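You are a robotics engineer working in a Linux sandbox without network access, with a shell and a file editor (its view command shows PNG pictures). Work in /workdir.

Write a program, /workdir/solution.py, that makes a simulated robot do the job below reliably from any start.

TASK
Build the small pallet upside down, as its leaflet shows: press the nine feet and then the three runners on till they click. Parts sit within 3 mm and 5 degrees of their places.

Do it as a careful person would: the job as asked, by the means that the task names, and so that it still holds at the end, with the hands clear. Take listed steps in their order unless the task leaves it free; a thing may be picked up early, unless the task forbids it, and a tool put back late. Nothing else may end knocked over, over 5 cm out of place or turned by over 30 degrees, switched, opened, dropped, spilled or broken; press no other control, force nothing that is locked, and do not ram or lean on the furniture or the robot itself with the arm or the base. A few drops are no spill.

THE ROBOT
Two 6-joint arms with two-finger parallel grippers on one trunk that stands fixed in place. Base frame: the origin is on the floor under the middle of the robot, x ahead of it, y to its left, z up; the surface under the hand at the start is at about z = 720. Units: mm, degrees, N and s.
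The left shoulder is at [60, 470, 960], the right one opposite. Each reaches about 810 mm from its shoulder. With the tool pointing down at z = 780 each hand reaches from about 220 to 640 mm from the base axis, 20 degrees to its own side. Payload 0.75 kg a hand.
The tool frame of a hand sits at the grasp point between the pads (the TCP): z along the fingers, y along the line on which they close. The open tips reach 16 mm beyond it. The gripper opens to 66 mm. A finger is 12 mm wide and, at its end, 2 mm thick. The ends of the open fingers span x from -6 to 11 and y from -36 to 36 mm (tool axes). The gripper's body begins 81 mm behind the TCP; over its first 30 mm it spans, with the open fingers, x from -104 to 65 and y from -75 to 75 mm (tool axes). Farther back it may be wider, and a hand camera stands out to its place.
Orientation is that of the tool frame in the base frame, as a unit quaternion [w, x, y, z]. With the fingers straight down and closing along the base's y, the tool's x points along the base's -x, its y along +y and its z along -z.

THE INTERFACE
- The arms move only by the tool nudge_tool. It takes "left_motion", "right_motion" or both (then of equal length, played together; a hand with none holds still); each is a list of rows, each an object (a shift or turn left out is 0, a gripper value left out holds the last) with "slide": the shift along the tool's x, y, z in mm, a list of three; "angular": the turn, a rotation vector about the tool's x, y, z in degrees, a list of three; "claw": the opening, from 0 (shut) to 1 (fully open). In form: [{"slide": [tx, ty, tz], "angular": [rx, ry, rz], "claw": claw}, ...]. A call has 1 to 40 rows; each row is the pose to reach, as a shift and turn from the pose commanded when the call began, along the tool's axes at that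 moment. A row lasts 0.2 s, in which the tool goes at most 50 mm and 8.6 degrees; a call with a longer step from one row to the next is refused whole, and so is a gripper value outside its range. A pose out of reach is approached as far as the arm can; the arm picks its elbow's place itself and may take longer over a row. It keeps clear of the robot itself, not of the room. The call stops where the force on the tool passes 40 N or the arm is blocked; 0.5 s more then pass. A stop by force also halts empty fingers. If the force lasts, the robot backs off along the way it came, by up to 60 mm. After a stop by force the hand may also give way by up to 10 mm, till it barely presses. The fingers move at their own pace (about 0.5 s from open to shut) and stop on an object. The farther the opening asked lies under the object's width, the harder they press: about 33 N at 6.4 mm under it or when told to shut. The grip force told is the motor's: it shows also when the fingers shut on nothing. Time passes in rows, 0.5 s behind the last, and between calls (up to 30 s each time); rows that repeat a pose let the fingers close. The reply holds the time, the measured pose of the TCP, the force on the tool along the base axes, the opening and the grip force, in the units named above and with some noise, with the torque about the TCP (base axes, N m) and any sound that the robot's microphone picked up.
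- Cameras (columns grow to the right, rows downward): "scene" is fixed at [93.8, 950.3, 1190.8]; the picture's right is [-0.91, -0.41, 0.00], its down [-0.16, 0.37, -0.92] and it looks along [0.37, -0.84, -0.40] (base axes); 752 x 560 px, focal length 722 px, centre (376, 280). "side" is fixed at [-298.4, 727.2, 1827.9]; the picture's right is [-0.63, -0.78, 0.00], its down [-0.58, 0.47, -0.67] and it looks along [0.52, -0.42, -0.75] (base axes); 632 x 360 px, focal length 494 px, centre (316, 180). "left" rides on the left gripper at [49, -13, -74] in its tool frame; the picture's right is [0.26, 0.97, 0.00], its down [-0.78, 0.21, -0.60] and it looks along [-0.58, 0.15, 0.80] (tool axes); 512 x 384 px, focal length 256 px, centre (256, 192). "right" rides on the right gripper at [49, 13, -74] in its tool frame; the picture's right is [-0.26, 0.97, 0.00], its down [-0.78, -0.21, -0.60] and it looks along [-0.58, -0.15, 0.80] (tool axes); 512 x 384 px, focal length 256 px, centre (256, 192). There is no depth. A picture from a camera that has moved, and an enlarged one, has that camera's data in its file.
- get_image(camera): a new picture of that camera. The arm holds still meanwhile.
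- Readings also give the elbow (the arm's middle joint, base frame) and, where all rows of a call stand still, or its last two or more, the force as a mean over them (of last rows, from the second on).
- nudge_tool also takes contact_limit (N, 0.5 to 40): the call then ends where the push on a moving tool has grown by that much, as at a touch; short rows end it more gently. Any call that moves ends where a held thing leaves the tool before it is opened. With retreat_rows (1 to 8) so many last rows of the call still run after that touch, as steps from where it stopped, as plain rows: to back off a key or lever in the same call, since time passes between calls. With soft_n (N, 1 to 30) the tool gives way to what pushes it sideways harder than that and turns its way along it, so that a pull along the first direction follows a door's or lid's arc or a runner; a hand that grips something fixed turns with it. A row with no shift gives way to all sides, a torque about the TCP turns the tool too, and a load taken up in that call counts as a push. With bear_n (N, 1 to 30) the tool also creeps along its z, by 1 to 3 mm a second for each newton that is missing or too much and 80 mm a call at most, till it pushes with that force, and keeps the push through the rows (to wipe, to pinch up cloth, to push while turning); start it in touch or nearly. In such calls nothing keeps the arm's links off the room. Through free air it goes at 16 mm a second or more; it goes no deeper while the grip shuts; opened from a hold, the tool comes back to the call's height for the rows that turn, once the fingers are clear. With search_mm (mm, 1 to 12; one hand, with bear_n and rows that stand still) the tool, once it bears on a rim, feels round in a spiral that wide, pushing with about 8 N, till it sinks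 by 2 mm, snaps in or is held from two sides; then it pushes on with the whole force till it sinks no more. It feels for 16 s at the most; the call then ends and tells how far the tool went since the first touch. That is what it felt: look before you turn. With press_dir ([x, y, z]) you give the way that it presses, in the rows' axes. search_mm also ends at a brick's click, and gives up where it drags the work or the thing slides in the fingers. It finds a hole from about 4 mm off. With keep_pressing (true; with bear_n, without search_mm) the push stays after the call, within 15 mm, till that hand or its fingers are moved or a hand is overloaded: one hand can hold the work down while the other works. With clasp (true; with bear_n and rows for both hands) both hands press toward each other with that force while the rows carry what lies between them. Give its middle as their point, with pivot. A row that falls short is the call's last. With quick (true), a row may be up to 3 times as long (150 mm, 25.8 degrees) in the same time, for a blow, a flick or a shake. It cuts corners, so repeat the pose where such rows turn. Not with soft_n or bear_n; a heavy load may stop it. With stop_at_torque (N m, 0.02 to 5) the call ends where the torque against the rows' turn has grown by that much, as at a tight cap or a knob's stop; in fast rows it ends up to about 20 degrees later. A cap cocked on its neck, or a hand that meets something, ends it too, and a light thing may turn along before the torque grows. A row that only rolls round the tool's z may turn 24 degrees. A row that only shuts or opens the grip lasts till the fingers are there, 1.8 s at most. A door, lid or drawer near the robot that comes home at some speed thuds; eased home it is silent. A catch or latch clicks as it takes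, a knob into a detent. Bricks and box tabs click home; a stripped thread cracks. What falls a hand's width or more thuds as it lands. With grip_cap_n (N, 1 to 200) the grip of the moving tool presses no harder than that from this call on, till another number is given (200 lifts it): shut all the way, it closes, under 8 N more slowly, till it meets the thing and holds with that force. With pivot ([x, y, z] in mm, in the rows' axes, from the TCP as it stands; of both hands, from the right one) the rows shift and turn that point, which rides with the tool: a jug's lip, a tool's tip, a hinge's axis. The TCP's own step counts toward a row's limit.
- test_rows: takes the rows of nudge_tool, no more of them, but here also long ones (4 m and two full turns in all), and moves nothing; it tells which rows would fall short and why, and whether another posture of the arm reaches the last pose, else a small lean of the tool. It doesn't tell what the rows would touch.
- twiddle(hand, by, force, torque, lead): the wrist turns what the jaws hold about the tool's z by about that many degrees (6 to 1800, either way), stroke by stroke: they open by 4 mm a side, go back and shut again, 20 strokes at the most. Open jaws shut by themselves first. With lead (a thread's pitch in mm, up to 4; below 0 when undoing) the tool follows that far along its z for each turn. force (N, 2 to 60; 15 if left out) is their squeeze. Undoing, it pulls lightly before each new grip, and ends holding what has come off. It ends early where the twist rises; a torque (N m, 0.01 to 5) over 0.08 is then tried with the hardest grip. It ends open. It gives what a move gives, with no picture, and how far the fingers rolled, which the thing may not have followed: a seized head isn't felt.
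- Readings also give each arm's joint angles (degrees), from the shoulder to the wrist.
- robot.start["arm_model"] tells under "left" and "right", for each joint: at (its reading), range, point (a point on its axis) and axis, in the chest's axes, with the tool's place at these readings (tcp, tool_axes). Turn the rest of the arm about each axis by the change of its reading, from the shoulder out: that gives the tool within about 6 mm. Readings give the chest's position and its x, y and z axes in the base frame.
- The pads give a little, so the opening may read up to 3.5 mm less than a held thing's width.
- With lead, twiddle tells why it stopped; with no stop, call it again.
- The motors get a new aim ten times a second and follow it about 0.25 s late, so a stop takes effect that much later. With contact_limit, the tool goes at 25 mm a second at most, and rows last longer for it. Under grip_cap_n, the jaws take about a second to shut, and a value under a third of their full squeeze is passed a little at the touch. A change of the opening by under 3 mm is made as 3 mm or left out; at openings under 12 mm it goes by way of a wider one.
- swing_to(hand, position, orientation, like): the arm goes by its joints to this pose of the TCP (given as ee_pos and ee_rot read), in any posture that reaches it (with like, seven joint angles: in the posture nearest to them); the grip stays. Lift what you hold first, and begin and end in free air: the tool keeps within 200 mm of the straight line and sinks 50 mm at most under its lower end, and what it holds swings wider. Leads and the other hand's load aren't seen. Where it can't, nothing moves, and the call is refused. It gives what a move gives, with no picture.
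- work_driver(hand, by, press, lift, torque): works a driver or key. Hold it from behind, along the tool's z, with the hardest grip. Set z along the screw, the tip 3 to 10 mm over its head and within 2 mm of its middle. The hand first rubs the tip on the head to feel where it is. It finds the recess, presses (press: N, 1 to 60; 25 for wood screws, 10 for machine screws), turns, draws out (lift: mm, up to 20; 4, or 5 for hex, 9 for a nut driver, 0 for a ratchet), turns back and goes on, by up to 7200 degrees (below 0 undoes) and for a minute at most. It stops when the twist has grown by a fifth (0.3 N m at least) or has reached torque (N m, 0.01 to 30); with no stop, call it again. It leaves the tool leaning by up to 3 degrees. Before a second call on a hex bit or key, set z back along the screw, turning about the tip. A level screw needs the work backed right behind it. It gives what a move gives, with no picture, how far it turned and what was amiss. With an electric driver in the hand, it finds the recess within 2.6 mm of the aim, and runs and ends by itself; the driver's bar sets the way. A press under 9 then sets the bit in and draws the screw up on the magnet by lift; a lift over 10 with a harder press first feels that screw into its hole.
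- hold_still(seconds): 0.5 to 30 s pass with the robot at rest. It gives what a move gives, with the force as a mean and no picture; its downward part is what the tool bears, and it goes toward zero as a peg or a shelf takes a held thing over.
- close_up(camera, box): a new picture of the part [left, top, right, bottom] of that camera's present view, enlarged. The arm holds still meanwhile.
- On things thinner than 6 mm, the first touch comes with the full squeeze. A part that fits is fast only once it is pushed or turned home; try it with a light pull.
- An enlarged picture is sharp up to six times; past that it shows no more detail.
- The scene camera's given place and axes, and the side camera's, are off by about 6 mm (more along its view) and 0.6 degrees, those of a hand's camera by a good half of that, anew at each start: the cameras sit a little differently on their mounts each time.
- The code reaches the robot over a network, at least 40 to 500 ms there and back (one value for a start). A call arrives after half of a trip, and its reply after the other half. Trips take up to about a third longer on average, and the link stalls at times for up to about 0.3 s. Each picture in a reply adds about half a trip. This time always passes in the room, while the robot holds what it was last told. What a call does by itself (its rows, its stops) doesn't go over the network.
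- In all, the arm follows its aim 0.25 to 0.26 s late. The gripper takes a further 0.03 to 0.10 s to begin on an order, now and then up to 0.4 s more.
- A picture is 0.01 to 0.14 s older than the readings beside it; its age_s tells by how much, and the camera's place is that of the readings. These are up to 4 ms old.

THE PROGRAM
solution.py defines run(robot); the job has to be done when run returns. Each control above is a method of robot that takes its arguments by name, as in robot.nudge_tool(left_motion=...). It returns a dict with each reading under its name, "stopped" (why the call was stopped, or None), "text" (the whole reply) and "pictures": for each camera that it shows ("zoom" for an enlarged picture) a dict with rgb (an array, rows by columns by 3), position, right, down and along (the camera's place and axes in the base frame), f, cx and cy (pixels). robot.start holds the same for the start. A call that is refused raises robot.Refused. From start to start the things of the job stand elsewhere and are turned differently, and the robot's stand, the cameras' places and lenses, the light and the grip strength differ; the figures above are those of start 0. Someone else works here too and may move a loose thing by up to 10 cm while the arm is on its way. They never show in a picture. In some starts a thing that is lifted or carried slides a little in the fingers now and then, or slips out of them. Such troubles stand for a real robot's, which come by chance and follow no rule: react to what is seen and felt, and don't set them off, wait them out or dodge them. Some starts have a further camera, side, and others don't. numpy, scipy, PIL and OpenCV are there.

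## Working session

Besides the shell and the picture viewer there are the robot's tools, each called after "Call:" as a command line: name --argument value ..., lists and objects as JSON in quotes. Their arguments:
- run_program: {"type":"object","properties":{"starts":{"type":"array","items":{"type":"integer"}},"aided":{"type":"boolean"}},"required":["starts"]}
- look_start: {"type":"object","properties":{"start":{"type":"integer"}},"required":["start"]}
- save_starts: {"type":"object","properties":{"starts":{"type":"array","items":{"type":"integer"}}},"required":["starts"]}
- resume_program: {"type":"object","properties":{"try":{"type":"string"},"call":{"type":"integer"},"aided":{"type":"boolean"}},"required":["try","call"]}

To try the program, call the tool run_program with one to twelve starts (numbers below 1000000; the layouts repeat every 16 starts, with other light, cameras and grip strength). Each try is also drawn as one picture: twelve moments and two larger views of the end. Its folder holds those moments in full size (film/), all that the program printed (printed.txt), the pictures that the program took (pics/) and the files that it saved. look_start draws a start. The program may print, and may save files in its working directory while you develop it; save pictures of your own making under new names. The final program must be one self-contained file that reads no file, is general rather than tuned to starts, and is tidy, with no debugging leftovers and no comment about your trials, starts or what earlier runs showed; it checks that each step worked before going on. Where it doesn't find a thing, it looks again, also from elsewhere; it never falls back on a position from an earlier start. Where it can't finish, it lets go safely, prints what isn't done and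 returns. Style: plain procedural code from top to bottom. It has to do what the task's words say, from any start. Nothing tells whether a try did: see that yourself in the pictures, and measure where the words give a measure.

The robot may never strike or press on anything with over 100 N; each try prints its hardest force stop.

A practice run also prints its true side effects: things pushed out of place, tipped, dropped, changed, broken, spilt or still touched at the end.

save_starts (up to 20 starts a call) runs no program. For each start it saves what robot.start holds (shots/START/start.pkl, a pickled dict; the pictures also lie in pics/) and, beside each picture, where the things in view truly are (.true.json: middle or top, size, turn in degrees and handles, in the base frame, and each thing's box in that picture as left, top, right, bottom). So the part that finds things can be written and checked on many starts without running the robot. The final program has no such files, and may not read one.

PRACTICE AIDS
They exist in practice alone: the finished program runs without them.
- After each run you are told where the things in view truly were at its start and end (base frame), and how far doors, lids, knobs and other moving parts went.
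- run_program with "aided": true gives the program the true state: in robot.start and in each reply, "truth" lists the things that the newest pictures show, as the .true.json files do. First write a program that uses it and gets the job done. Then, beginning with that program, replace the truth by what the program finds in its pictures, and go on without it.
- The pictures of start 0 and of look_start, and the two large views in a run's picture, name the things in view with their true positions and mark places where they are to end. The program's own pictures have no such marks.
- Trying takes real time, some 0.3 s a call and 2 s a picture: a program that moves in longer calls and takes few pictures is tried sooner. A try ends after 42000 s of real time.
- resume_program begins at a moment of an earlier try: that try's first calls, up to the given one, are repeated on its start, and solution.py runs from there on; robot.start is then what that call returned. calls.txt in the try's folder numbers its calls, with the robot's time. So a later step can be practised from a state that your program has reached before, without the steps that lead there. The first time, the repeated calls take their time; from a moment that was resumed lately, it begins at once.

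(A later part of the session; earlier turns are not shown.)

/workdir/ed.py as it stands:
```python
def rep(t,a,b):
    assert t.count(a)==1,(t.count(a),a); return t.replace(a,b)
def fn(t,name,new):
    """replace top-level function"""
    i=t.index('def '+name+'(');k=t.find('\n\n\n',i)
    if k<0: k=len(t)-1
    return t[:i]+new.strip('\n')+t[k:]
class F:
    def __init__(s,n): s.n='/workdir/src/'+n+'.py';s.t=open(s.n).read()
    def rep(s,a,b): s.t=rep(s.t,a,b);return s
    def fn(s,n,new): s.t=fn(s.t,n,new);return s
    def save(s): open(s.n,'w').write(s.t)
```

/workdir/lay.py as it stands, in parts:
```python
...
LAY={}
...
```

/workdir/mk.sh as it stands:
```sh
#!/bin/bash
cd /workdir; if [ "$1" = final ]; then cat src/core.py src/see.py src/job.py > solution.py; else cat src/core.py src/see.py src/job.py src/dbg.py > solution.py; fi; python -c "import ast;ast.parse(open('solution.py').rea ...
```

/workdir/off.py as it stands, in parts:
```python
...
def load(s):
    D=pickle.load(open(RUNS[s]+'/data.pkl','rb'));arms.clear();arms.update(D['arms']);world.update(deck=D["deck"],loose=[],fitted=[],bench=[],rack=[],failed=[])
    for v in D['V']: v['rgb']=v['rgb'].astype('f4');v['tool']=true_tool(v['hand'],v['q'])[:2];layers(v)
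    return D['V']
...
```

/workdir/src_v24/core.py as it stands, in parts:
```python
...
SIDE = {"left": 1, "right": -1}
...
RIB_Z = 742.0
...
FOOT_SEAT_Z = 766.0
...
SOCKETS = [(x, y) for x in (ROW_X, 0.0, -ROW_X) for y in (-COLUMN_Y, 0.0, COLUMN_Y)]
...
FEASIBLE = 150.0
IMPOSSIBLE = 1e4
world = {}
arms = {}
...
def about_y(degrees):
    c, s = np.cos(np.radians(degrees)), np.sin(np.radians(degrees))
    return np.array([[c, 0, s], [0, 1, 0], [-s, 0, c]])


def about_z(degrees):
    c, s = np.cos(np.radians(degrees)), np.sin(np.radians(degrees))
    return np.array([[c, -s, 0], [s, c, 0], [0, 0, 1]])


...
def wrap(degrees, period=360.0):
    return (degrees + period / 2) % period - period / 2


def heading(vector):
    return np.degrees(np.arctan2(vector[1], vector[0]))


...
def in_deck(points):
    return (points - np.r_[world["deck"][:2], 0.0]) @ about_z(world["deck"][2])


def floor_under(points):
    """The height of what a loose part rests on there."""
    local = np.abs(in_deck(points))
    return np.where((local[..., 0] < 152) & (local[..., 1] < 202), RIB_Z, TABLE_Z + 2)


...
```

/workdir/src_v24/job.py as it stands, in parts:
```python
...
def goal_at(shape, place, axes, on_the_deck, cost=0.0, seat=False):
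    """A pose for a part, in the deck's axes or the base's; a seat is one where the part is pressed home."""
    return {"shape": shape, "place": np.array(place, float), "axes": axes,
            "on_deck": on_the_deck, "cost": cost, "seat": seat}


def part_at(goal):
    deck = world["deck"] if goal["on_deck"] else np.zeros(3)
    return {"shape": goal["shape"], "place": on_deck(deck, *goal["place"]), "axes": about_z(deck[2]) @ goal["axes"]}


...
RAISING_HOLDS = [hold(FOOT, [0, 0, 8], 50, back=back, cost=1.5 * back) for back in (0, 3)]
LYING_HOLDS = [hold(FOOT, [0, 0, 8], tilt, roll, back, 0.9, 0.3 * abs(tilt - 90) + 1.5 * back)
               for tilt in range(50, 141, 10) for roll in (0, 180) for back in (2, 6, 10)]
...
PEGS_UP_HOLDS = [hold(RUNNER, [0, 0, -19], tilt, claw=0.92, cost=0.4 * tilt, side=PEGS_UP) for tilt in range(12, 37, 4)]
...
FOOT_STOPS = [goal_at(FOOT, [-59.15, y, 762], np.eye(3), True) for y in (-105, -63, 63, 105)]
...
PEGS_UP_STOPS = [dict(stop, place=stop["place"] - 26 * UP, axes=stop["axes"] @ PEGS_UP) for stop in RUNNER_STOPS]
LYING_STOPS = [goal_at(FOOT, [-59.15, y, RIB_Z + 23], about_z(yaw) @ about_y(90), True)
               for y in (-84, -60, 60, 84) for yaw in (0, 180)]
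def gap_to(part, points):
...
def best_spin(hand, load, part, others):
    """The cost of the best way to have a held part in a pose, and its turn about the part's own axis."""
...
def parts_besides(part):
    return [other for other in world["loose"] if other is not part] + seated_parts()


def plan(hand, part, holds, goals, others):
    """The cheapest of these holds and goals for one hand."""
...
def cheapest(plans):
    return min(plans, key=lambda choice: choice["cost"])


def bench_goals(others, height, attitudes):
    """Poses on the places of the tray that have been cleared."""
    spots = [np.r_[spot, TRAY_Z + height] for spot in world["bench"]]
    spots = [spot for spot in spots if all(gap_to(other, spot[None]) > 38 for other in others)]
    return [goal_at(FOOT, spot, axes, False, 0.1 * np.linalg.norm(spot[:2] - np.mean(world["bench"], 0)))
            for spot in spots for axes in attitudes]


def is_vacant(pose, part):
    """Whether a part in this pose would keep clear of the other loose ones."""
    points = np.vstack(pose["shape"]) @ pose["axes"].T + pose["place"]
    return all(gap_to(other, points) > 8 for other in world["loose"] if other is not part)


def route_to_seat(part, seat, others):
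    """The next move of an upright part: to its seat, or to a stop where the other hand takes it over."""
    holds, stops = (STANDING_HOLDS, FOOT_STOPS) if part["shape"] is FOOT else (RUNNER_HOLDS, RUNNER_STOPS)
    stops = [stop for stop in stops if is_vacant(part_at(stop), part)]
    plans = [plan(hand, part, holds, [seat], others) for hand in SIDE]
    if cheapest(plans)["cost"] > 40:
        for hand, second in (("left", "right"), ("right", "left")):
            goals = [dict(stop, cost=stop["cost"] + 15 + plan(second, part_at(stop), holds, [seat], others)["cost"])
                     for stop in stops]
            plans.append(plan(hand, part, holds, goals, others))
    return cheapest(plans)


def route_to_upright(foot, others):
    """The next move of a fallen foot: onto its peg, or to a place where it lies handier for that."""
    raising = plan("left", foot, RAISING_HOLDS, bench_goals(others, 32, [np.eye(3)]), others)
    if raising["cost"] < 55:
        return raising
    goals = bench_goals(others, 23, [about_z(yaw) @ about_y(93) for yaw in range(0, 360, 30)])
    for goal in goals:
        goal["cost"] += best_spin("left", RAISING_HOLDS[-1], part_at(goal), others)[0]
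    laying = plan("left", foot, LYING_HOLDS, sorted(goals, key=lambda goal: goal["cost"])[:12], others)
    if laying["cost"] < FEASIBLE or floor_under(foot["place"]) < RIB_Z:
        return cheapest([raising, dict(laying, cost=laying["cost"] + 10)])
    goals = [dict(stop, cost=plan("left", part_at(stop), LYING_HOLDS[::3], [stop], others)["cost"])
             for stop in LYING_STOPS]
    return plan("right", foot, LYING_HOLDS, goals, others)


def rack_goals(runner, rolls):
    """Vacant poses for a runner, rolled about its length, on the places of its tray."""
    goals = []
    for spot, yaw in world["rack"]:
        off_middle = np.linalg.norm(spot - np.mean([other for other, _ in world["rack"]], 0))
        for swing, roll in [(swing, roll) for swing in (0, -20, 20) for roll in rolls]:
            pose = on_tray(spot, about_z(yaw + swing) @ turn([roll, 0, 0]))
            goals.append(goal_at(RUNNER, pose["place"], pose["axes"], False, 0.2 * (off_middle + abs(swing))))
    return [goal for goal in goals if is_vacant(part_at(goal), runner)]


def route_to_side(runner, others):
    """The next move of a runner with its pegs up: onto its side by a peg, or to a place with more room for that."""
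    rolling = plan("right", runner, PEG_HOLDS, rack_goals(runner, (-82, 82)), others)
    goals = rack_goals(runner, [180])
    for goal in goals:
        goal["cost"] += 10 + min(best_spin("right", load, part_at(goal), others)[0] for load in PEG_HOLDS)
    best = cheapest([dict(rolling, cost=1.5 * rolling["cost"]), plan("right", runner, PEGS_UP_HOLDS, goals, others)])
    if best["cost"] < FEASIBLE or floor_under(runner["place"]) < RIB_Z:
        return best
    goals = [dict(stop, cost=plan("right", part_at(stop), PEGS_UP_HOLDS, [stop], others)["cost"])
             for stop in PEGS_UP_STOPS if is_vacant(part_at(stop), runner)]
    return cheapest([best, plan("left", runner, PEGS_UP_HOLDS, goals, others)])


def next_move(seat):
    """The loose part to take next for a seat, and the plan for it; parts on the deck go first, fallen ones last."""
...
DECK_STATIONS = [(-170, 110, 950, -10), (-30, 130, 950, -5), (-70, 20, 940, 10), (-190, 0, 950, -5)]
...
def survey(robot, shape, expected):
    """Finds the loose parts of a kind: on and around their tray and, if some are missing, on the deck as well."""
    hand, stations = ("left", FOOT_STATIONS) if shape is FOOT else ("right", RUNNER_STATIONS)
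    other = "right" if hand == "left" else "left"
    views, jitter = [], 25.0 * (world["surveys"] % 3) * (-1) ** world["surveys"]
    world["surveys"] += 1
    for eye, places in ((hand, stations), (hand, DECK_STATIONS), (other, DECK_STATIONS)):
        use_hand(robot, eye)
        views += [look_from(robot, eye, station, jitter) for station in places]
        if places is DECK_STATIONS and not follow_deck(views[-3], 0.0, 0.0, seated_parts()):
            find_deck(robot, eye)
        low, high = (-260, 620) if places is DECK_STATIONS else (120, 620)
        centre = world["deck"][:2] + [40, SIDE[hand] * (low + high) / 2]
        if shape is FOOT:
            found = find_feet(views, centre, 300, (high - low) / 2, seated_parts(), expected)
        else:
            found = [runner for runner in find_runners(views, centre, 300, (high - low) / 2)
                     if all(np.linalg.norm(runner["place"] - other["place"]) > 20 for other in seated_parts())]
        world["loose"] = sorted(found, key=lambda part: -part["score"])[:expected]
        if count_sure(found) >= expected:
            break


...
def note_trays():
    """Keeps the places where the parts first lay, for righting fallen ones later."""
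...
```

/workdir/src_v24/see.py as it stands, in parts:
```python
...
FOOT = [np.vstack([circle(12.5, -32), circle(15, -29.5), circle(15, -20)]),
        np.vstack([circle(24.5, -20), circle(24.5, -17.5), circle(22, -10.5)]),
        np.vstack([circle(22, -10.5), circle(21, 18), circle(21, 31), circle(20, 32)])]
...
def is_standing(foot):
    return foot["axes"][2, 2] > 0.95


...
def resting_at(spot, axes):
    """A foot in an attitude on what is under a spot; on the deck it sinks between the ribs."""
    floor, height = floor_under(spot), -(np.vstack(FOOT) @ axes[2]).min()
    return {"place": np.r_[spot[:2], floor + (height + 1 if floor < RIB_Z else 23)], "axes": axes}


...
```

```bash
cd /workdir && cat off.py; cat lay.py | head -30; python - <<'E'
import json,glob
for s in range(16):
    T={}
    for f in glob.glob(f'/workdir/shots/{s}/pics/*.true.json'):
        j=json.load(open(f))
        for t in (j if isinstance(j,list) else j.get('things',j)):
            if 'centre' in t: T[(t['name'],tuple(t['centre']))]=t
    from collections import Counter
    print(s,Counter(k[0] for k in T if 'pallet' in k[0] or 'tray' in k[0]))
print([t for k,t in T.items() if 'foot' in k[0]][-3:])
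E
```

```text
import pickle,sys,glob,time
exec(open('src/core.py').read()+open('src/see.py').read()+open('src/job.py').read())
from vis import tile
np.set_printoptions(precision=2,suppress=True,linewidth=170)
RUNS={int(r.split('start')[1]):r for r in sorted(glob.glob('runs/01[01]_start*'))}
def load(s):
    D=pickle.load(open(RUNS[s]+'/data.pkl','rb'));arms.clear();arms.update(D['arms']);world.update(deck=D["deck"],loose=[],fitted=[],bench=[],rack=[],failed=[])
    for v in D['V']: v['rgb']=v['rgb'].astype('f4');v['tool']=true_tool(v['hand'],v['q'])[:2];layers(v)
    return D['V']
def feet_truth(v):
    out=[]
    for t in v['truth']:
        if t['name']=='pallet foot' and all(np.linalg.norm(t['w']-o['w'])>45 for o in out): out.append(t)
    return out
def draw(v,fits,shape=None,k=1,gamma=.6,mask=False):
    im=(255*(v['rgb']/255.)**gamma).astype('u1')
    if mask: im[...,0]=np.where(v['free']>0,im[...,0],im[...,0]//2+60)
    im=cv2.resize(im,None,fx=k,fy=k,interpolation=cv2.INTER_CUBIC)
    for f in fits:
        p,n,_=edge_marks(v,shape or FOOT,f['place'],f['axes'])
        for u in project(v,p)[0]:
            if abs(u).max()<2000: cv2.circle(im,tuple(np.round((u+.5)*k-.5).astype(int).tolist()),1 if k>1 else 0,(255,255,0) if not shape else (255,0,0),-1)
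    return im
import json,glob
exec(open('src/core.py').read())
np.set_printoptions(precision=0,suppress=True,linewidth=170)
LAY={}
for s in range(16):
    T=[]
    for f in glob.glob(f'shots/{s}/pics/*.true.json'):
        j=json.load(open(f)); j=j if isinstance(j,list) else j.get('things',j)
        for t in j:
            if all(t['name']!=o['name'] or np.linalg.norm(np.array(t['centre'])-o['centre'])>3 for o in T): T.append(t)
    LAY[s]=T
if __name__=='__main__':
  for s,T in LAY.items():
    d=[t for t in T if t['name']=='pallet deck'][0];deck=np.array(d['centre'][:2]+[wrap(d['yaw']+90,180)])
    def reach(h,p,tilt): return np.linalg.norm(p-HAND_LENGTH*pointing(deck[2],tilt)[:,2]-shoulder(h))
    lane=min((-105,-63,63,105),key=lambda y:max(reach(h,on_deck(deck,-50,y,756),25) for h in SIDE))
    print(s,deck,'lane',lane,[int(reach(h,on_deck(deck,-50,lane,756),25)) for h in SIDE],'cols L', [int(reach('left',on_deck(deck,0,y,812),25)) for y in (168,0,-168)],'R',[int(reach('right',on_deck(deck,0,y,812),25)) for y in (168,0,-168)],'runners',[(t['centre'][:2],wrap(t['yaw']+90,180)) for t in T if t['name']=='pallet runner'])
  print(set(t['name'] for T in LAY.values() for t in T))
  print([t for t in LAY[0] if 'foot' not in t['name']])
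0 Counter({'pallet foot': 9, 'pallet runner': 3, 'pallet deck': 1, 'foot tray': 1, 'runner tray': 1, 'pallet leaflet': 1})
1 Counter({'pallet foot': 9, 'pallet runner': 3, 'pallet deck': 1, 'foot tray': 1, 'runner tray': 1, 'pallet leaflet': 1})
2 Counter({'pallet foot': 9, 'pallet runner': 3, 'pallet deck': 1, 'foot tray': 1, 'runner tray': 1, 'pallet leaflet': 1})
3 Counter({'pallet foot': 9, 'pallet runner': 3, 'pallet deck': 1, 'foot tray': 1, 'runner tray': 1})
4 Counter({'pallet foot': 9, 'pallet runner': 3, 'pallet deck': 1, 'foot tray': 1, 'runner tray': 1})
5 Counter({'pallet foot': 9, 'pallet runner': 3, 'pallet deck': 1, 'foot tray': 1, 'runner tray': 1, 'pallet leaflet': 1})
6 Counter({'pallet foot': 9, 'pallet runner': 3, 'pallet deck': 1, 'foot tray': 1, 'pallet leaflet': 1, 'runner tray': 1})
7 Counter({'pallet foot': 9, 'pallet runner': 3, 'pallet deck': 1, 'foot tray': 1, 'runner tray': 1})
8 Counter({'pallet foot': 9, 'pallet runner': 3, 'pallet deck': 1, 'foot tray': 1, 'runner tray': 1})
9 Counter({'pallet foot': 9, 'pallet runner': 3, 'pallet deck': 1, 'foot tray': 1, 'runner tray': 1})
10 Counter({'pallet foot': 9, 'pallet runner': 3, 'pallet deck': 1, 'foot tray': 1, 'runner tray': 1})
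11 Counter({'pallet foot': 9, 'pallet runner': 3, 'pallet deck': 1, 'foot tray': 1, 'runner tray': 1})
12 Counter({'pallet foot': 9, 'pallet runner': 3, 'pallet deck': 1, 'foot tray': 1, 'runner tray': 1})
13 Counter({'pallet foot': 9, 'pallet runner': 3, 'pallet deck': 1, 'foot tray': 1})
14 Counter({'pallet foot': 9, 'pallet runner': 3, 'pallet deck': 1, 'foot tray': 1, 'runner tray': 1})
15 Counter({'pallet foot': 9, 'pallet runner': 3, 'pallet deck': 1, 'runner tray': 1, 'foot tray': 1})
[{'name': 'pallet foot', 'centre': [572.0, 410.0, 756.0], 'size': [49.0, 49.0, 64.0], 'yaw': -90.0, 'tilt': 0, 'foot_top_z': [724.0, 788.0], 'box': [304, 178, 336, 215]}, {'name': 'pallet foot', 'centre': [655.0, 354.0, 743.0], 'size': [49.0, 49.0, 64.0], 'yaw': 58.0, 'tilt': 93, 'foot_top_z': [717.0, 770.0], 'box': [263, 204, 296, 235]}, {'name': 'foot tray', 'centre': [484.0, 410.0, 725.0], 'size': [225.0, 270.0, 11.0], 'yaw': -90.0, 'tilt': 0, 'foot_top_z': [720.0, 731.0], 'box': [255, 46, 433, 205]}]
```

```bash
cd /workdir && cat > mc.py <<'E'
"""planner-only trials with dropped feet: python mc.py srcdir first_seed count"""
import json,glob,sys,time
SRC=sys.argv[1]
exec(open('lay.py').read().split("if __name__")[0])
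exec(open(SRC+'/core.py').read()+open(SRC+'/see.py').read()+open(SRC+'/job.py').read())
np.set_printoptions(precision=0,suppress=True,linewidth=170)
def init(s,rng):
    T=LAY[s];d=[t for t in T if t['name']=='pallet deck'][0]
    arms.clear();world.clear()
    for h in SIDE: arms[h]={'calibration':np.zeros(18),'load':None}
    world.update(deck=np.array(d['centre'][:2]+[wrap(d['yaw']+90,180)],float),loose=[],fitted=[],bench=[],rack=[],failed=[])
    for t in T:
        if t['name']=='pallet foot':
            world['loose'].append(dict(shape=FOOT,place=np.array(t['centre'],float),axes=np.eye(3) if t['tilt']<10 else about_z(rng.uniform(0,360))@about_y(93),score=.9))
    note_trays()
def dropped(a,b,rng):
    for _ in range(200):
        p=a+(b-a)*rng.uniform(0,1.05)+np.r_[rng.normal(0,35,2),0]
        u=rng.uniform();deck=floor_under(p)>=RIB_Z
        tilt=0 if u<.07 else 180 if u<.14 else rng.choice([45,70,135]) if u<.3 and deck else 93
        f=dict(resting_at(p,about_z(rng.uniform(0,360))@about_y(tilt) if tilt else np.eye(3)),shape=FOOT,score=.8)
        if tilt==180 and deck: f['place'][2]=RIB_Z+33
        pts=np.vstack(FOOT)@f['axes'].T+f['place']
        x,y,_=in_deck(p)
        edge=abs(abs(x)-152)<20 and abs(y)<222 or abs(abs(y)-202)<20 and abs(x)<172
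        if all(gap_to(o,pts)>0 for o in parts_besides(None)) and not edge and x<190: return f,tilt
def trial(seed,drop=True,verbose=False):
    rng=np.random.default_rng(seed);s=seed%16;init(s,rng);when=rng.integers(0,14) if drop else -1;n=0;out=[];worst=0;info=''
    seats=[goal_at(FOOT,[x,y,FOOT_SEAT_Z],np.eye(3),True,seat=True) for x,y in SOCKETS]
    for seat in seats:
        for k in range(12):
            try: c=next_move(seat)
            except Mishap: return 'NONE',s,info,out
            part,g=c['part'],c['goal'];pose=part_at(g);o=parts_besides(part)
            own=best_spin(c['hand'],c['load'],part,o)[0],best_spin(c['hand'],c['load'],pose,o)[0]
            world['loose']=[p for p in world['loose'] if p is not part]
            kind='S' if g['seat'] else ('d' if g['on_deck'] else 'b')+('u' if is_standing(pose) else 'l')
            out.append(f"{c['hand'][0].upper()}{'' if is_standing(part) else '_'}{kind}{own[0]:.0f}/{own[1]:.0f}")
            worst=max(worst,*own)
            if n==when:
                f,tilt=dropped(part['place'],pose['place'],rng);world['loose'].append(f);out[-1]+='!'
                info=f"fit{len(world['fitted'])} at {in_deck(f['place'])} t{tilt} yaw{heading(f['axes'][:,2]):.0f}";n+=1;continue
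            n+=1
            pts=np.vstack(FOOT)@pose['axes'].T+pose['place']
            if any(gap_to(x,pts)<2 for x in o): return 'BLOCKED',s,info,out
            if g['seat']: world['fitted'].append(g);break
            world['loose'].append(pose)
        else: return 'LOOP',s,info,out
    return ('ok' if worst<FEASIBLE else f'hard{worst:.0f}'),s,info,out
if __name__=='__main__':
    a,n=int(sys.argv[2]),int(sys.argv[3]);res={}
    for seed in range(a,a+n):
        t=time.process_time();r,s,info,out=trial(seed,'nodrop' not in sys.argv);res[r[:4]]=res.get(r[:4],0)+1
        if r!='ok' or 'v' in sys.argv:
            k=max([i for i,x in enumerate(out) if x.endswith('!')]+[0])
            print(seed,r,'L',s,info,' '.join(out[k:][:14] if 'nodrop' not in sys.argv else out),f'{time.process_time()-t:.0f}s',flush=True)
    print(res)
E
export OMP_NUM_THREADS=1 OPENBLAS_NUM_THREADS=1; (time timeout 550 python mc.py src 0 60 > /tmp/a.txt) 2>&1 | grep real & (timeout 550 python mc.py src 60 60 > /tmp/b.txt); wait; cat /tmp/a.txt /tmp/b.txt
```

```text
real	6m8.834s
12 LOOP L 12 fit0 at [-27.  75. 765.] t93 yaw38 Ldu3/0! R_dl8/15 R_dl12/12 R_dl12/12 R_dl12/12 R_dl12/12 R_dl12/12 R_dl12/12 R_dl12/12 R_dl12/12 R_dl12/12 R_dl12/12 10s
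44 hard165 L 12 fit6 at [-33.  77. 765.] t70 yaw122 Ldu6/0! L_bu22/18 Ldu0/0 RS6/3 L_bl6/1 L_bu1/18 LS0/0 L_bl165/1 L_bu1/18 LS0/1 8s
{'ok': 58, 'LOOP': 1, 'hard': 1}
80 LOOP L 0 fit0 at [-30.   8. 765.] t93 yaw109 Ldu11/0! R_dl13/13 R_dl12/6 R_dl6/6 R_dl6/6 R_dl6/6 R_dl6/6 R_dl6/6 R_dl6/6 R_dl6/6 R_dl6/6 R_dl6/6 13s
90 LOOP L 10 fit0 at [ 56. -73. 775.] t180 yaw-108 RS1/1! R_dl12/22 R_dl15/15 R_dl15/15 R_dl15/15 R_dl15/15 R_dl15/15 R_dl15/15 R_dl15/15 R_dl15/15 R_dl15/15 9s
92 hard169 L 12 fit3 at [-53.  21. 765.] t0 yaw0 RS1/1! RS0/0 LS16/0 LS0/0 Ldu5/0 RS6/3 L_bu14/18 LS0/0 L_bl169/8 L_bu10/18 LS0/1 7s
100 LOOP L 4 fit0 at [  13. -129.  765.] t93 yaw-76 RS1/3! R_dl10/8 R_dl8/8 R_dl8/8 R_dl8/8 R_dl8/8 R_dl8/8 R_dl8/8 R_dl8/8 R_dl8/8 R_dl8/8 11s
108 hard183 L 12 fit1 at [-80.  82. 775.] t180 yaw-35 Ldu6/0! L_bl17/18 Ldu6/0 RS13/11 LS12/0 Ldu5/0 RS1/1 LS16/0 LS7/0 L_bu15/18 Ldu0/0 RS6/3 L_bl4/1 L_bu1/18 9s
{'ok': 55, 'LOOP': 3, 'hard': 2}
```

```bash
cd /workdir && python - <<'E'
from ed import *
f=F('job')
f.rep('''def route_to_seat(part, seat, others):''','''def vacant(goals, part, cost=0.0):
    """Those goals in which a part would keep clear of the other loose ones, with a further cost."""
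    return [dict(goal, cost=goal["cost"] + cost) for goal in goals if is_vacant(part_at(goal), part)]


def route_to_seat(part, seat, others):''')
f.rep('''    stops = [stop for stop in stops if is_vacant(part_at(stop), part)]
    plans = [plan(hand, part, holds, [seat], others) for hand in SIDE]
    if cheapest(plans)["cost"] > 40:
        for hand, second in (("left", "right"), ("right", "left")):
            goals = [dict(stop, cost=stop["cost"] + 15 + plan(second, part_at(stop), holds, [seat], others)["cost"])
                     for stop in stops]
''','''    plans = [plan(hand, part, holds, [seat], others) for hand in SIDE]
    if cheapest(plans)["cost"] > 40:
        for hand, second in (("left", "right"), ("right", "left")):
            goals = vacant(stops, part, 15)
            for goal in goals:
                goal["cost"] += plan(second, part_at(goal), holds, [seat], others)["cost"]
''')
f.fn('route_to_upright','''
def route_to_upright(foot, others):
    """The next move of a fallen foot: onto its peg, or to a place where it lies handier for that."""
    cells, load = vacant(FOOT_STOPS, foot, 40), RAISING_HOLDS[-1]
    stands = {"left": bench_goals(others, 32, [np.eye(3)]) + cells, "right": cells}
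    best = cheapest([plan(hand, foot, RAISING_HOLDS, stands[hand], others) for hand in SIDE])
    if best["cost"] < 55:
        return best
    standing = {hand: min([goal["cost"] + best_spin(hand, load, part_at(goal), others)[0] for goal in goals],
                          default=IMPOSSIBLE) for hand, goals in stands.items()}
    stops = vacant(LYING_STOPS, foot, 10)
    beds = bench_goals(others, 23, [about_z(yaw) @ about_y(93) for yaw in range(0, 360, 30)]) + stops
    for bed in beds:
        bed["cost"] += min(standing[hand] + best_spin(hand, load, part_at(bed), others)[0] for hand in SIDE)
    beds = sorted(beds, key=lambda bed: bed["cost"])[:12]
    best = cheapest([best, plan("left", foot, LYING_HOLDS, beds, others)])
    if best["cost"] < 100:
        return best
    for stop in stops:
        stop["cost"] = min(stop["cost"], 10 + plan("left", part_at(stop), LYING_HOLDS[::3], beds, others)["cost"])
    return cheapest([best, plan("right", foot, LYING_HOLDS, stops, others)])
''')
f.rep('''    return [goal for goal in goals if is_vacant(part_at(goal), runner)]''','''    return vacant(goals, runner)''')
f.rep('''    goals = [dict(stop, cost=plan("right", part_at(stop), PEGS_UP_HOLDS, [stop], others)["cost"])
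             for stop in PEGS_UP_STOPS if is_vacant(part_at(stop), runner)]
    return cheapest([best, plan("left", runner, PEGS_UP_HOLDS, goals, others)])''','''    stops = vacant(PEGS_UP_STOPS, runner, 10)
    for stop in stops:
        stop["cost"] += plan("right", part_at(stop), PEGS_UP_HOLDS, goals, others)["cost"]
    return cheapest([best, plan("left", runner, PEGS_UP_HOLDS, stops, others)])''')
f.save()
E
export OMP_NUM_THREADS=1 OPENBLAS_NUM_THREADS=1
cat > t33.py <<'E'
import sys;sys.argv=['x',sys.argv[1]]+sys.argv[2:]
exec(open('mc.py').read().split("if __name__=='__main__':\n    a,n")[0])
for seed in map(int,sys.argv[2:]):
    t=time.process_time();r,s,info,out=trial(seed);print(seed,r,s,info,' '.join(out),f'{time.process_time()-t:.0f}s')
E
python t33.py src 12 80 90 100 44 92 108 & (python mc.py src_v24 0 16 nodrop v > /tmp/a.txt; python mc.py src 0 16 nodrop v > /tmp/b.txt); wait; paste -d'\n' /tmp/a.txt /tmp/b.txt
```

```text
12 ok 12 fit0 at [-27.  75. 765.] t93 yaw38 Ldu3/0! L_dl17/5 L_du17/15 RS1/1 Ldu6/0 RS13/11 LS17/0 Ldu3/0 RS1/1 LS16/0 LS0/0 Ldu8/0 RS6/3 L_bu12/18 LS0/0 L_bl76/19 L_bu9/18 LS0/1 10s
80 ok 0 fit0 at [-30.   8. 765.] t93 yaw109 Ldu11/0! L_du23/17 RS0/2 LS12/4 LS12/1 LS17/1 LS7/0 LS2/0 LS7/2 LS1/0 L_bl14/1 L_bu2/18 LS2/7 4s
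90 ok 10 fit0 at [ 56. -73. 775.] t180 yaw-108 Ldu3/0 RS1/1! Ldu5/0 RS1/1 R_dl12/22 L_bl18/3 Ldu1/1 RS15/47 LS14/1 Ldu5/0 RS1/5 LS16/1 LS5/1 Ldu0/0 RS1/13 L_bu15/18 LS0/1 L_bu52/18 LS0/0 13s
100 ok 4 fit0 at [  13. -129.  765.] t93 yaw-76 Ldu11/1 RS1/3! R_du17/17 RS1/3 LS17/3 LS12/1 LS18/3 LS7/0 LS2/0 LS9/1 LS1/0 L_bl41/1 L_bu2/18 LS2/3 5s
44 hard165 12 fit6 at [-33.  77. 765.] t70 yaw122 Ldu3/0 RS1/1 Ldu6/0 RS13/11 LS17/0 Ldu3/0 RS1/1 LS16/0 LS0/0 Ldu6/0! L_bu22/18 Ldu0/0 RS6/3 L_bl6/1 L_bu1/18 LS0/0 L_bl165/1 L_bu1/18 LS0/1 11s
92 hard169 12 fit3 at [-53.  21. 765.] t0 yaw0 Ldu3/0 RS1/1 Ldu6/0 RS13/11 LS17/0 Ldu3/0 RS1/1! RS0/0 LS16/0 LS0/0 Ldu5/0 RS6/3 L_bu14/18 LS0/0 L_bl169/8 L_bu10/18 LS0/1 9s
108 hard183 12 fit1 at [-80.  82. 775.] t180 yaw-35 Ldu3/0 RS1/1 Ldu6/0! L_bl17/18 Ldu6/0 RS13/11 LS12/0 Ldu5/0 RS1/1 LS16/0 LS7/0 L_bu15/18 Ldu0/0 RS6/3 L_bl4/1 L_bu1/18 LS0/0 L_bl183/1 L_bu1/18 LS0/1 11s
0 ok L 0  Ldu11/0 RS0/2 LS12/4 LS12/1 LS17/1 LS7/0 LS2/0 LS7/2 LS1/0 L_bl18/1 L_bu2/18 LS2/7 4s
0 ok L 0  Ldu11/0 RS0/2 LS12/4 LS12/1 LS17/1 LS7/0 LS2/0 LS7/2 LS1/0 L_bl18/1 L_bu2/18 LS2/7 4s
1 ok L 1  Ldu11/0 RS1/0 LS17/2 LS6/0 LS18/3 LS2/0 LS7/0 LS1/3 L_bl7/7 L_bu11/18 LS2/0 L_bl7/2 L_bu2/18 LS2/2 5s
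1 ok L 1  Ldu11/0 RS1/0 LS17/2 LS6/0 LS18/3 LS2/0 LS7/0 LS1/3 L_bl7/7 L_bu11/18 LS2/0 L_bl7/2 L_bu2/18 LS2/2 5s
2 ok L 2  Ldu11/1 RS0/0 LS14/4 LS12/1 LS17/3 LS7/0 LS2/0 LS7/1 LS6/0 LS0/4 3s
2 ok L 2  Ldu11/1 RS0/0 LS14/4 LS12/1 LS17/3 LS7/0 LS2/0 LS7/1 LS6/0 LS0/4 3s
3 ok L 3  Ldu12/0 RS0/1 LS15/1 LS12/0 LS14/3 LS7/0 LS2/1 LS6/0 LS6/0 LS0/7 3s
3 ok L 3  Ldu12/0 RS0/1 LS15/1 LS12/0 LS14/3 LS7/0 LS2/1 LS6/0 LS6/0 LS0/7 3s
4 ok L 4  Ldu11/1 RS1/3 LS17/3 LS12/1 LS18/3 LS7/0 LS2/0 LS9/1 LS1/0 L_bl7/17 L_bu7/18 LS2/3 3s
4 ok L 4  Ldu11/1 RS1/3 LS17/3 LS12/1 LS18/3 LS7/0 LS2/0 LS9/1 LS1/0 L_bl7/17 L_bu7/18 LS2/3 4s
5 ok L 5  Ldu12/0 RS1/1 LS17/3 LS13/1 LS17/2 LS8/1 LS3/0 LS10/2 L_bu22/18 LS4/1 L_bl10/1 L_bu1/18 LS4/2 4s
5 ok L 5  Ldu12/0 RS1/1 LS17/3 LS13/1 LS17/2 LS8/1 LS3/0 LS10/2 L_bu22/18 LS4/1 L_bl10/1 L_bu1/18 LS4/2 4s
6 ok L 6  Ldu13/1 RS1/1 LS19/10 LS14/1 Ldu7/1 RS1/0 LS10/1 LS1/0 LS16/1 LS0/0 L_bu20/18 LS1/0 4s
6 ok L 6  Ldu13/1 RS1/1 LS19/10 LS14/1 Ldu7/1 RS1/0 LS10/1 LS1/0 LS16/1 LS0/0 L_bu20/18 LS1/0 4s
7 ok L 7  Ldu7/0 RS2/1 LS18/2 LS8/1 Ldu5/0 RS1/1 LS1/0 LS6/1 LS1/2 L_bl8/7 L_bu11/18 LS1/0 L_bl8/2 L_bu2/18 LS1/1 5s
7 ok L 7  Ldu7/0 RS2/1 LS18/2 LS8/1 Ldu5/0 RS1/1 LS1/0 LS6/1 LS1/2 L_bl8/7 L_bu11/18 LS1/0 L_bl8/2 L_bu2/18 LS1/1 6s
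8 ok L 8  Ldu10/0 RS1/1 LS16/3 LS10/1 LS17/2 LS6/1 LS1/0 LS8/2 LS5/1 LS0/2 3s
8 ok L 8  Ldu10/0 RS1/1 LS16/3 LS10/1 LS17/2 LS6/1 LS1/0 LS8/2 LS5/1 LS0/2 3s
9 ok L 9  Ldu8/0 RS11/3 LS17/1 LS6/0 LS16/2 LS7/0 LS0/1 LS6/1 LS0/0 L_bl9/1 L_bu1/18 LS0/2 3s
9 ok L 9  Ldu8/0 RS11/3 LS17/1 LS6/0 LS16/2 LS7/0 LS0/1 LS6/1 LS0/0 L_bl9/1 L_bu1/18 LS0/2 3s
10 ok L 10  Ldu3/0 RS1/1 Ldu5/1 RS15/47 LS17/1 Ldu4/0 RS1/5 LS16/1 LS0/1 Ldu5/0 RS1/13 LS0/1 L_bl12/17 L_bu9/18 LS0/0 6s
10 ok L 10  Ldu3/0 RS1/1 Ldu5/1 RS15/47 LS17/1 Ldu4/0 RS1/5 LS16/1 LS0/1 Ldu5/0 RS1/13 LS0/1 L_bl12/17 L_bu9/18 LS0/0 6s
11 ok L 11  Ldu3/0 RS1/0 Ldu7/0 RS10/1 LS13/1 Ldu4/0 RS1/1 LS11/4 LS0/0 Ldu2/0 RS1/5 L_bl5/1 L_bu1/18 LS0/0 L_bl17/1 L_bu1/18 LS0/0 8s
11 ok L 11  Ldu3/0 RS1/0 Ldu7/0 RS10/1 LS13/1 Ldu4/0 RS1/1 LS11/4 LS0/0 Ldu2/0 RS1/5 L_bl5/1 L_bu1/18 LS0/0 L_bl17/1 L_bu1/18 LS0/0 8s
12 ok L 12  Ldu3/0 RS1/1 Ldu6/0 RS13/11 LS17/0 Ldu3/0 RS1/1 LS16/0 LS0/0 Ldu8/0 RS6/3 L_bu12/18 LS0/0 L_bl76/19 L_bu9/18 LS0/1 7s
12 ok L 12  Ldu3/0 RS1/1 Ldu6/0 RS13/11 LS17/0 Ldu3/0 RS1/1 LS16/0 LS0/0 Ldu8/0 RS6/3 L_bu12/18 LS0/0 L_bl76/19 L_bu9/18 LS0/1 8s
13 ok L 13  Ldu11/1 RS1/1 LS17/0 LS12/1 LS18/3 LS7/1 LS2/0 LS10/1 LS7/1 LS1/2 3s
13 ok L 13  Ldu11/1 RS1/1 LS17/0 LS12/1 LS18/3 LS7/1 LS2/0 LS10/1 LS7/1 LS1/2 3s
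14 ok L 14  Ldu11/0 RS1/1 LS17/3 LS12/1 LS17/2 LS7/1 LS2/0 LS7/2 LS0/1 L_bl11/2 L_bu2/18 LS2/2 3s
14 ok L 14  Ldu11/0 RS1/1 LS17/3 LS12/1 LS17/2 LS7/1 LS2/0 LS7/2 LS0/1 L_bl11/2 L_bu2/18 LS2/2 4s
15 ok L 15  Ldu6/0 RS1/9 LS18/2 LS7/1 Ldu5/0 RS1/0 LS7/0 LS0/0 LS10/0 L_bu12/18 LS0/0 L_bl11/2 L_bu2/18 LS0/1 5s
15 ok L 15  Ldu6/0 RS1/9 LS18/2 LS7/1 Ldu5/0 RS1/0 LS7/0 LS0/0 LS10/0 L_bu12/18 LS0/0 L_bl11/2 L_bu2/18 LS0/1 5s
{'ok': 16}
{'ok': 16}
```

```bash
cd /workdir && python - <<'E'
from ed import *
f=F('job')
f.rep('''    plans = [plan(hand, part, holds, [seat], others) for hand in SIDE]
    if cheapest(plans)["cost"] > 40:''','''    seats = vacant([seat], part)
    plans = [plan(hand, part, holds, seats, others) for hand in SIDE]
    if cheapest(plans)["cost"] > 40:''')
f.rep('''plan(second, part_at(goal), holds, [seat], others)''','''plan(second, part_at(goal), holds, seats, others)''')
f.save()
t=open('mc.py').read()
t=t.replace("rng.normal(0,35,2)","rng.normal(0,rng.choice([35,80]),2)").replace("when=rng.integers(0,14) if drop","when=rng.choice([0,1,1,2,3]+list(range(15))) if drop")
open('mc.py','w').write(t)
E
export OMP_NUM_THREADS=1 OPENBLAS_NUM_THREADS=1; (timeout 1500 python mc.py src 1000 190 > /tmp/a.txt) & (timeout 1500 python mc.py src 2000 190 > /tmp/b.txt); wait; cat /tmp/a.txt /tmp/b.txt
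```

```text
Still running in the background as job /tmp/bash_jobs.1000/b3a9516be648 (pid 10577).
```

```bash
cd /workdir; cat /tmp/bash_jobs.1000/b3a9516be648/rc 2>/dev/null; cat /tmp/a.txt /tmp/b.txt
```

```text
0
1004 hard207 L 12 fit1 at [-79. 246. 755.] t0 yaw0 Ldu6/0! Ldu2/0 RS13/11 LS17/0 Ldu3/0 RS1/1 LS16/0 LS0/0 Ldu6/0 RS6/3 L_bl2/1 L_bu1/18 LS0/0 L_bl207/1 10s
1026 hard174 L 2 fit6 at [ 41.  33. 765.] t93 yaw158 LS7/1! LS7/1 LS0/0 L_bl174/8 L_bu10/18 LS2/4 12s
1036 hard165 L 12 fit0 at [-41.  89. 775.] t180 yaw-73 RS1/1! Ldu18/1 RS1/1 L_bl17/18 Ldu6/0 RS13/11 LS12/0 Ldu5/0 RS1/1 LS16/0 LS8/0 L_bu15/18 Ldu0/0 RS6/3 12s
1068 hard195 L 12 fit0 at [-64. 152. 765.] t93 yaw-23 Ldu3/0! L_dl3/13 L_du17/15 RS1/1 Ldu6/0 RS13/11 LS17/0 Ldu3/0 RS1/1 LS16/0 LS0/0 Ldu7/0 RS6/3 L_bl5/1 10s
1100 hard193 L 12 fit0 at [-179.  102.  747.] t93 yaw96 RS1/1! Ldu6/0 RS1/1 Ldu6/0 RS13/11 LS12/0 Ldu5/0 RS1/1 LS16/0 LS7/0 L_bl13/8 L_bu11/18 Ldu0/0 RS6/3 10s
1132 hard165 L 12 fit3 at [-17.  -7. 765.] t70 yaw100 RS1/1! L_bu33/19 Ldu2/0 RS1/1 LS16/0 LS0/0 Ldu5/0 RS6/3 L_bl4/1 L_bu1/18 LS0/0 L_bl165/8 L_bu10/18 LS0/1 11s
1164 NONE L 12 fit7 at [ 48. 165. 765.] t93 yaw104 LS0/0! L_bl174/1 L_bu1/18 LS0/0 21s
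{'ok': 183, 'hard': 6, 'NONE': 1}
2012 hard163 L 12 fit0 at [-58.  29. 765.] t93 yaw156 RS1/1! L_du20/15 RS1/1 Ldu6/0 RS13/11 LS17/0 Ldu3/0 RS1/1 LS16/0 LS0/0 Ldu8/0 RS6/3 L_bu11/18 LS0/0 9s
2042 hard203 L 10 fit6 at [  5. 114. 765.] t93 yaw152 Ldu5/0! Ldu0/1 RS1/13 L_bu21/18 LS0/1 L_bl203/7 L_bu14/18 LS0/0 23s
2060 hard178 L 12 fit1 at [-68. 375. 755.] t180 yaw-32 Ldu6/0! Ldu7/0 RS13/11 LS12/0 Ldu5/0 RS1/1 LS16/0 LS7/0 L_bl4/19 L_bu8/18 Ldu0/0 RS6/3 L_bl1/1 L_bu1/18 11s
2108 hard183 L 12 fit3 at [ 51.  20. 765.] t135 yaw-43 RS1/1! Ldu5/0 RS1/1 L_bl38/1 L_bu1/18 R_dl123/17 L_bl7/3 LS16/0 LS0/0 Ldu0/0 RS6/3 L_bl3/1 L_bu1/18 LS0/0 29s
2156 hard189 L 12 fit0 at [  91. -137.  765.] t70 yaw9 RS1/1! R_dl4/14 R_du17/16 RS1/1 Ldu6/0 RS13/11 LS17/0 Ldu3/0 RS1/1 LS16/0 LS0/0 Ldu8/0 RS6/3 L_bl7/1 11s
{'ok': 185, 'hard': 5}
```

```bash
cd /workdir && python - <<'E'
from ed import *
f=F('job')
f.rep('''low, high = (-260, 620) if places is DECK_STATIONS else (120, 620)''','''low, high = 120 if places is stations else -260 if eye == hand else -340, 620''')
f.save()
E
./mk.sh; rm -rf runs/*/pics
```

```text
(no output)
```

Call:
run_program --starts '[233,240]' --aided true

```text
start 233: the program ran to its end; ended at 782 s after 496 calls; force stops 0; side effects: none; picture: runs/040_start233/film.png
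truly, at the start (base frame, mm): pallet deck middle [482.0, 125.0, 733.0], turned -89.0 degrees; pallet foot middle [392.0, 546.0, 756.0], turned -90.0 degrees; pallet foot middle [392.0, 470.0, 756.0], turned -90.0 degrees; pallet foot middle [392.0, 394.0, 756.0], turned -90.0 degrees; pallet foot middle [480.0, 546.0, 756.0], turned -90.0 degrees; pallet foot middle [480.0, 470.0, 756.0], turned -90.0 degrees; pallet foot middle [480.0, 394.0, 756.0], turned -90.0 degrees; pallet foot middle [568.0, 546.0, 756.0], turned -90.0 degrees; pallet foot middle [568.0, 470.0, 756.0], turned -90.0 degrees; pallet foot middle [658.0, 454.0, 743.0], turned 137.0 degrees; pallet runner middle [459.0, -148.0, 737.0], turned -86.0 degrees; pallet runner middle [465.0, -226.0, 737.0], turned -86.0 degrees; pallet runner middle [471.0, -303.0, 737.0], turned -86.0 degrees; foot tray middle [480.0, 470.0, 725.0], turned -90.0 degrees; runner tray middle [465.0, -226.0, 724.0], turned -86.0 degrees
truly, at the end (base frame, mm): pallet deck middle [481.0, 127.0, 733.0], turned -89.0 degrees; pallet foot middle [597.0, 296.0, 766.0], turned -119.0 degrees; pallet foot middle [599.0, 128.0, 766.0], turned -179.0 degrees; pallet foot middle [601.0, -40.0, 766.0], turned -79.0 degrees; pallet foot middle [479.0, 295.0, 766.0], turned -120.0 degrees; pallet foot middle [481.0, 127.0, 766.0], turned -158.0 degrees; pallet foot middle [483.0, -41.0, 766.0], turned 152.0 degrees; pallet foot middle [363.0, 125.0, 766.0], turned -149.0 degrees; pallet foot middle [365.0, -43.0, 766.0], turned 171.0 degrees; pallet foot middle [361.0, 293.0, 766.0], turned -70.0 degrees; pallet runner middle [479.0, 295.0, 799.0], turned -89.0 degrees; pallet runner middle [481.0, 127.0, 799.0], turned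 -89.0 degrees; pallet runner middle [483.0, -41.0, 799.0], turned -89.0 degrees; foot tray middle [480.0, 470.0, 725.0], turned -90.0 degrees; left full carton flap middle [584.0, -555.0, 1122.0], turned to 243.0 degrees (shut 0.0, open 190.0); runner tray middle [465.0, -226.0, 724.0], turned -86.0 degrees
truly, parts that move: left full carton flap turns from 0 (shut) to 190 (open) degrees: 243 at the start, 243 to 243 on the way, 243 at the end; barcode reader power key slides from 0 (shut) to 2 (open) mm: -0 at the start, -0 to -0 on the way, -0 at the end; barcode reader clear key slides from 0 (shut) to 2 (open) mm: -0 at the start, -0 to -0 on the way, -0 at the end; near full carton flap turns from 0 (shut) to 190 (open) degrees: 267 at the start, 267 to 267 on the way, 267 at the end
trying again: a part doesn't click into its seat
The pallet is built.

start 240: the program ran to its end; ended at 806 s after 548 calls; force stops 0; side effects: none; picture: runs/040_start240/film.png
truly, at the start (base frame, mm): pallet deck middle [406.0, 79.0, 733.0], turned -90.0 degrees; pallet foot middle [342.0, 496.0, 756.0], turned -90.0 degrees; pallet foot middle [342.0, 420.0, 756.0], turned -90.0 degrees; pallet foot middle [342.0, 344.0, 756.0], turned -90.0 degrees; pallet foot middle [430.0, 496.0, 756.0], turned -90.0 degrees; pallet foot middle [430.0, 420.0, 756.0], turned -90.0 degrees; pallet foot middle [430.0, 344.0, 756.0], turned -90.0 degrees; pallet foot middle [518.0, 496.0, 756.0], turned -90.0 degrees; pallet foot middle [518.0, 420.0, 756.0], turned -90.0 degrees; pallet foot middle [623.0, 448.0, 743.0], turned 154.0 degrees; pallet runner middle [451.0, -205.0, 737.0], turned -90.0 degrees; pallet runner middle [451.0, -283.0,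 737.0], turned -90.0 degrees; pallet runner middle [451.0, -361.0, 737.0], turned -90.0 degrees; foot tray middle [430.0, 420.0, 725.0], turned -90.0 degrees; barcode reader middle [340.0, 740.0, 742.0], turned -30.0 degrees; pallet leaflet middle [738.0, 166.0, 853.0], turned -85.0 degrees
truly, at the end (base frame, mm): pallet deck middle [408.0, 81.0, 733.0], turned -90.0 degrees; pallet foot middle [527.0, 248.0, 766.0], turned -50.0 degrees; pallet foot middle [526.0, 80.0, 766.0], turned -40.0 degrees; pallet foot middle [525.0, -88.0, 766.0], turned -80.0 degrees; pallet foot middle [409.0, 249.0, 766.0], turned -120.0 degrees; pallet foot middle [408.0, 81.0, 766.0], turned -91.0 degrees; pallet foot middle [407.0, -87.0, 766.0], turned -71.0 degrees; pallet foot middle [290.0, 82.0, 766.0], turned -150.0 degrees; pallet foot middle [289.0, -86.0, 766.0], turned -110.0 degrees; pallet foot middle [291.0, 250.0, 766.0], turned -36.0 degrees; pallet runner middle [409.0, 249.0, 799.0], turned -90.0 degrees; pallet runner middle [408.0, 81.0, 799.0], turned -90.0 degrees; pallet runner middle [407.0, -87.0, 799.0], turned -90.0 degrees; foot tray middle [430.0, 420.0, 725.0], turned -90.0 degrees; runner tray middle [451.0, -283.0, 724.0], turned -90.0 degrees; left full carton flap middle [534.0, -605.0, 1122.0], turned to 243.0 degrees (shut 0.0, open 190.0)
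truly, parts that move: left full carton flap turns from 0 (shut) to 190 (open) degrees: 243 at the start, 243 to 243 on the way, 243 at the end; barcode reader clear key slides from 0 (shut) to 2 (open) mm: -0 at the start, -0 to -0 on the way, -0 at the end
trying again: a part slipped from the left hand
trying again: a part slipped from the left hand
The pallet is built.
```

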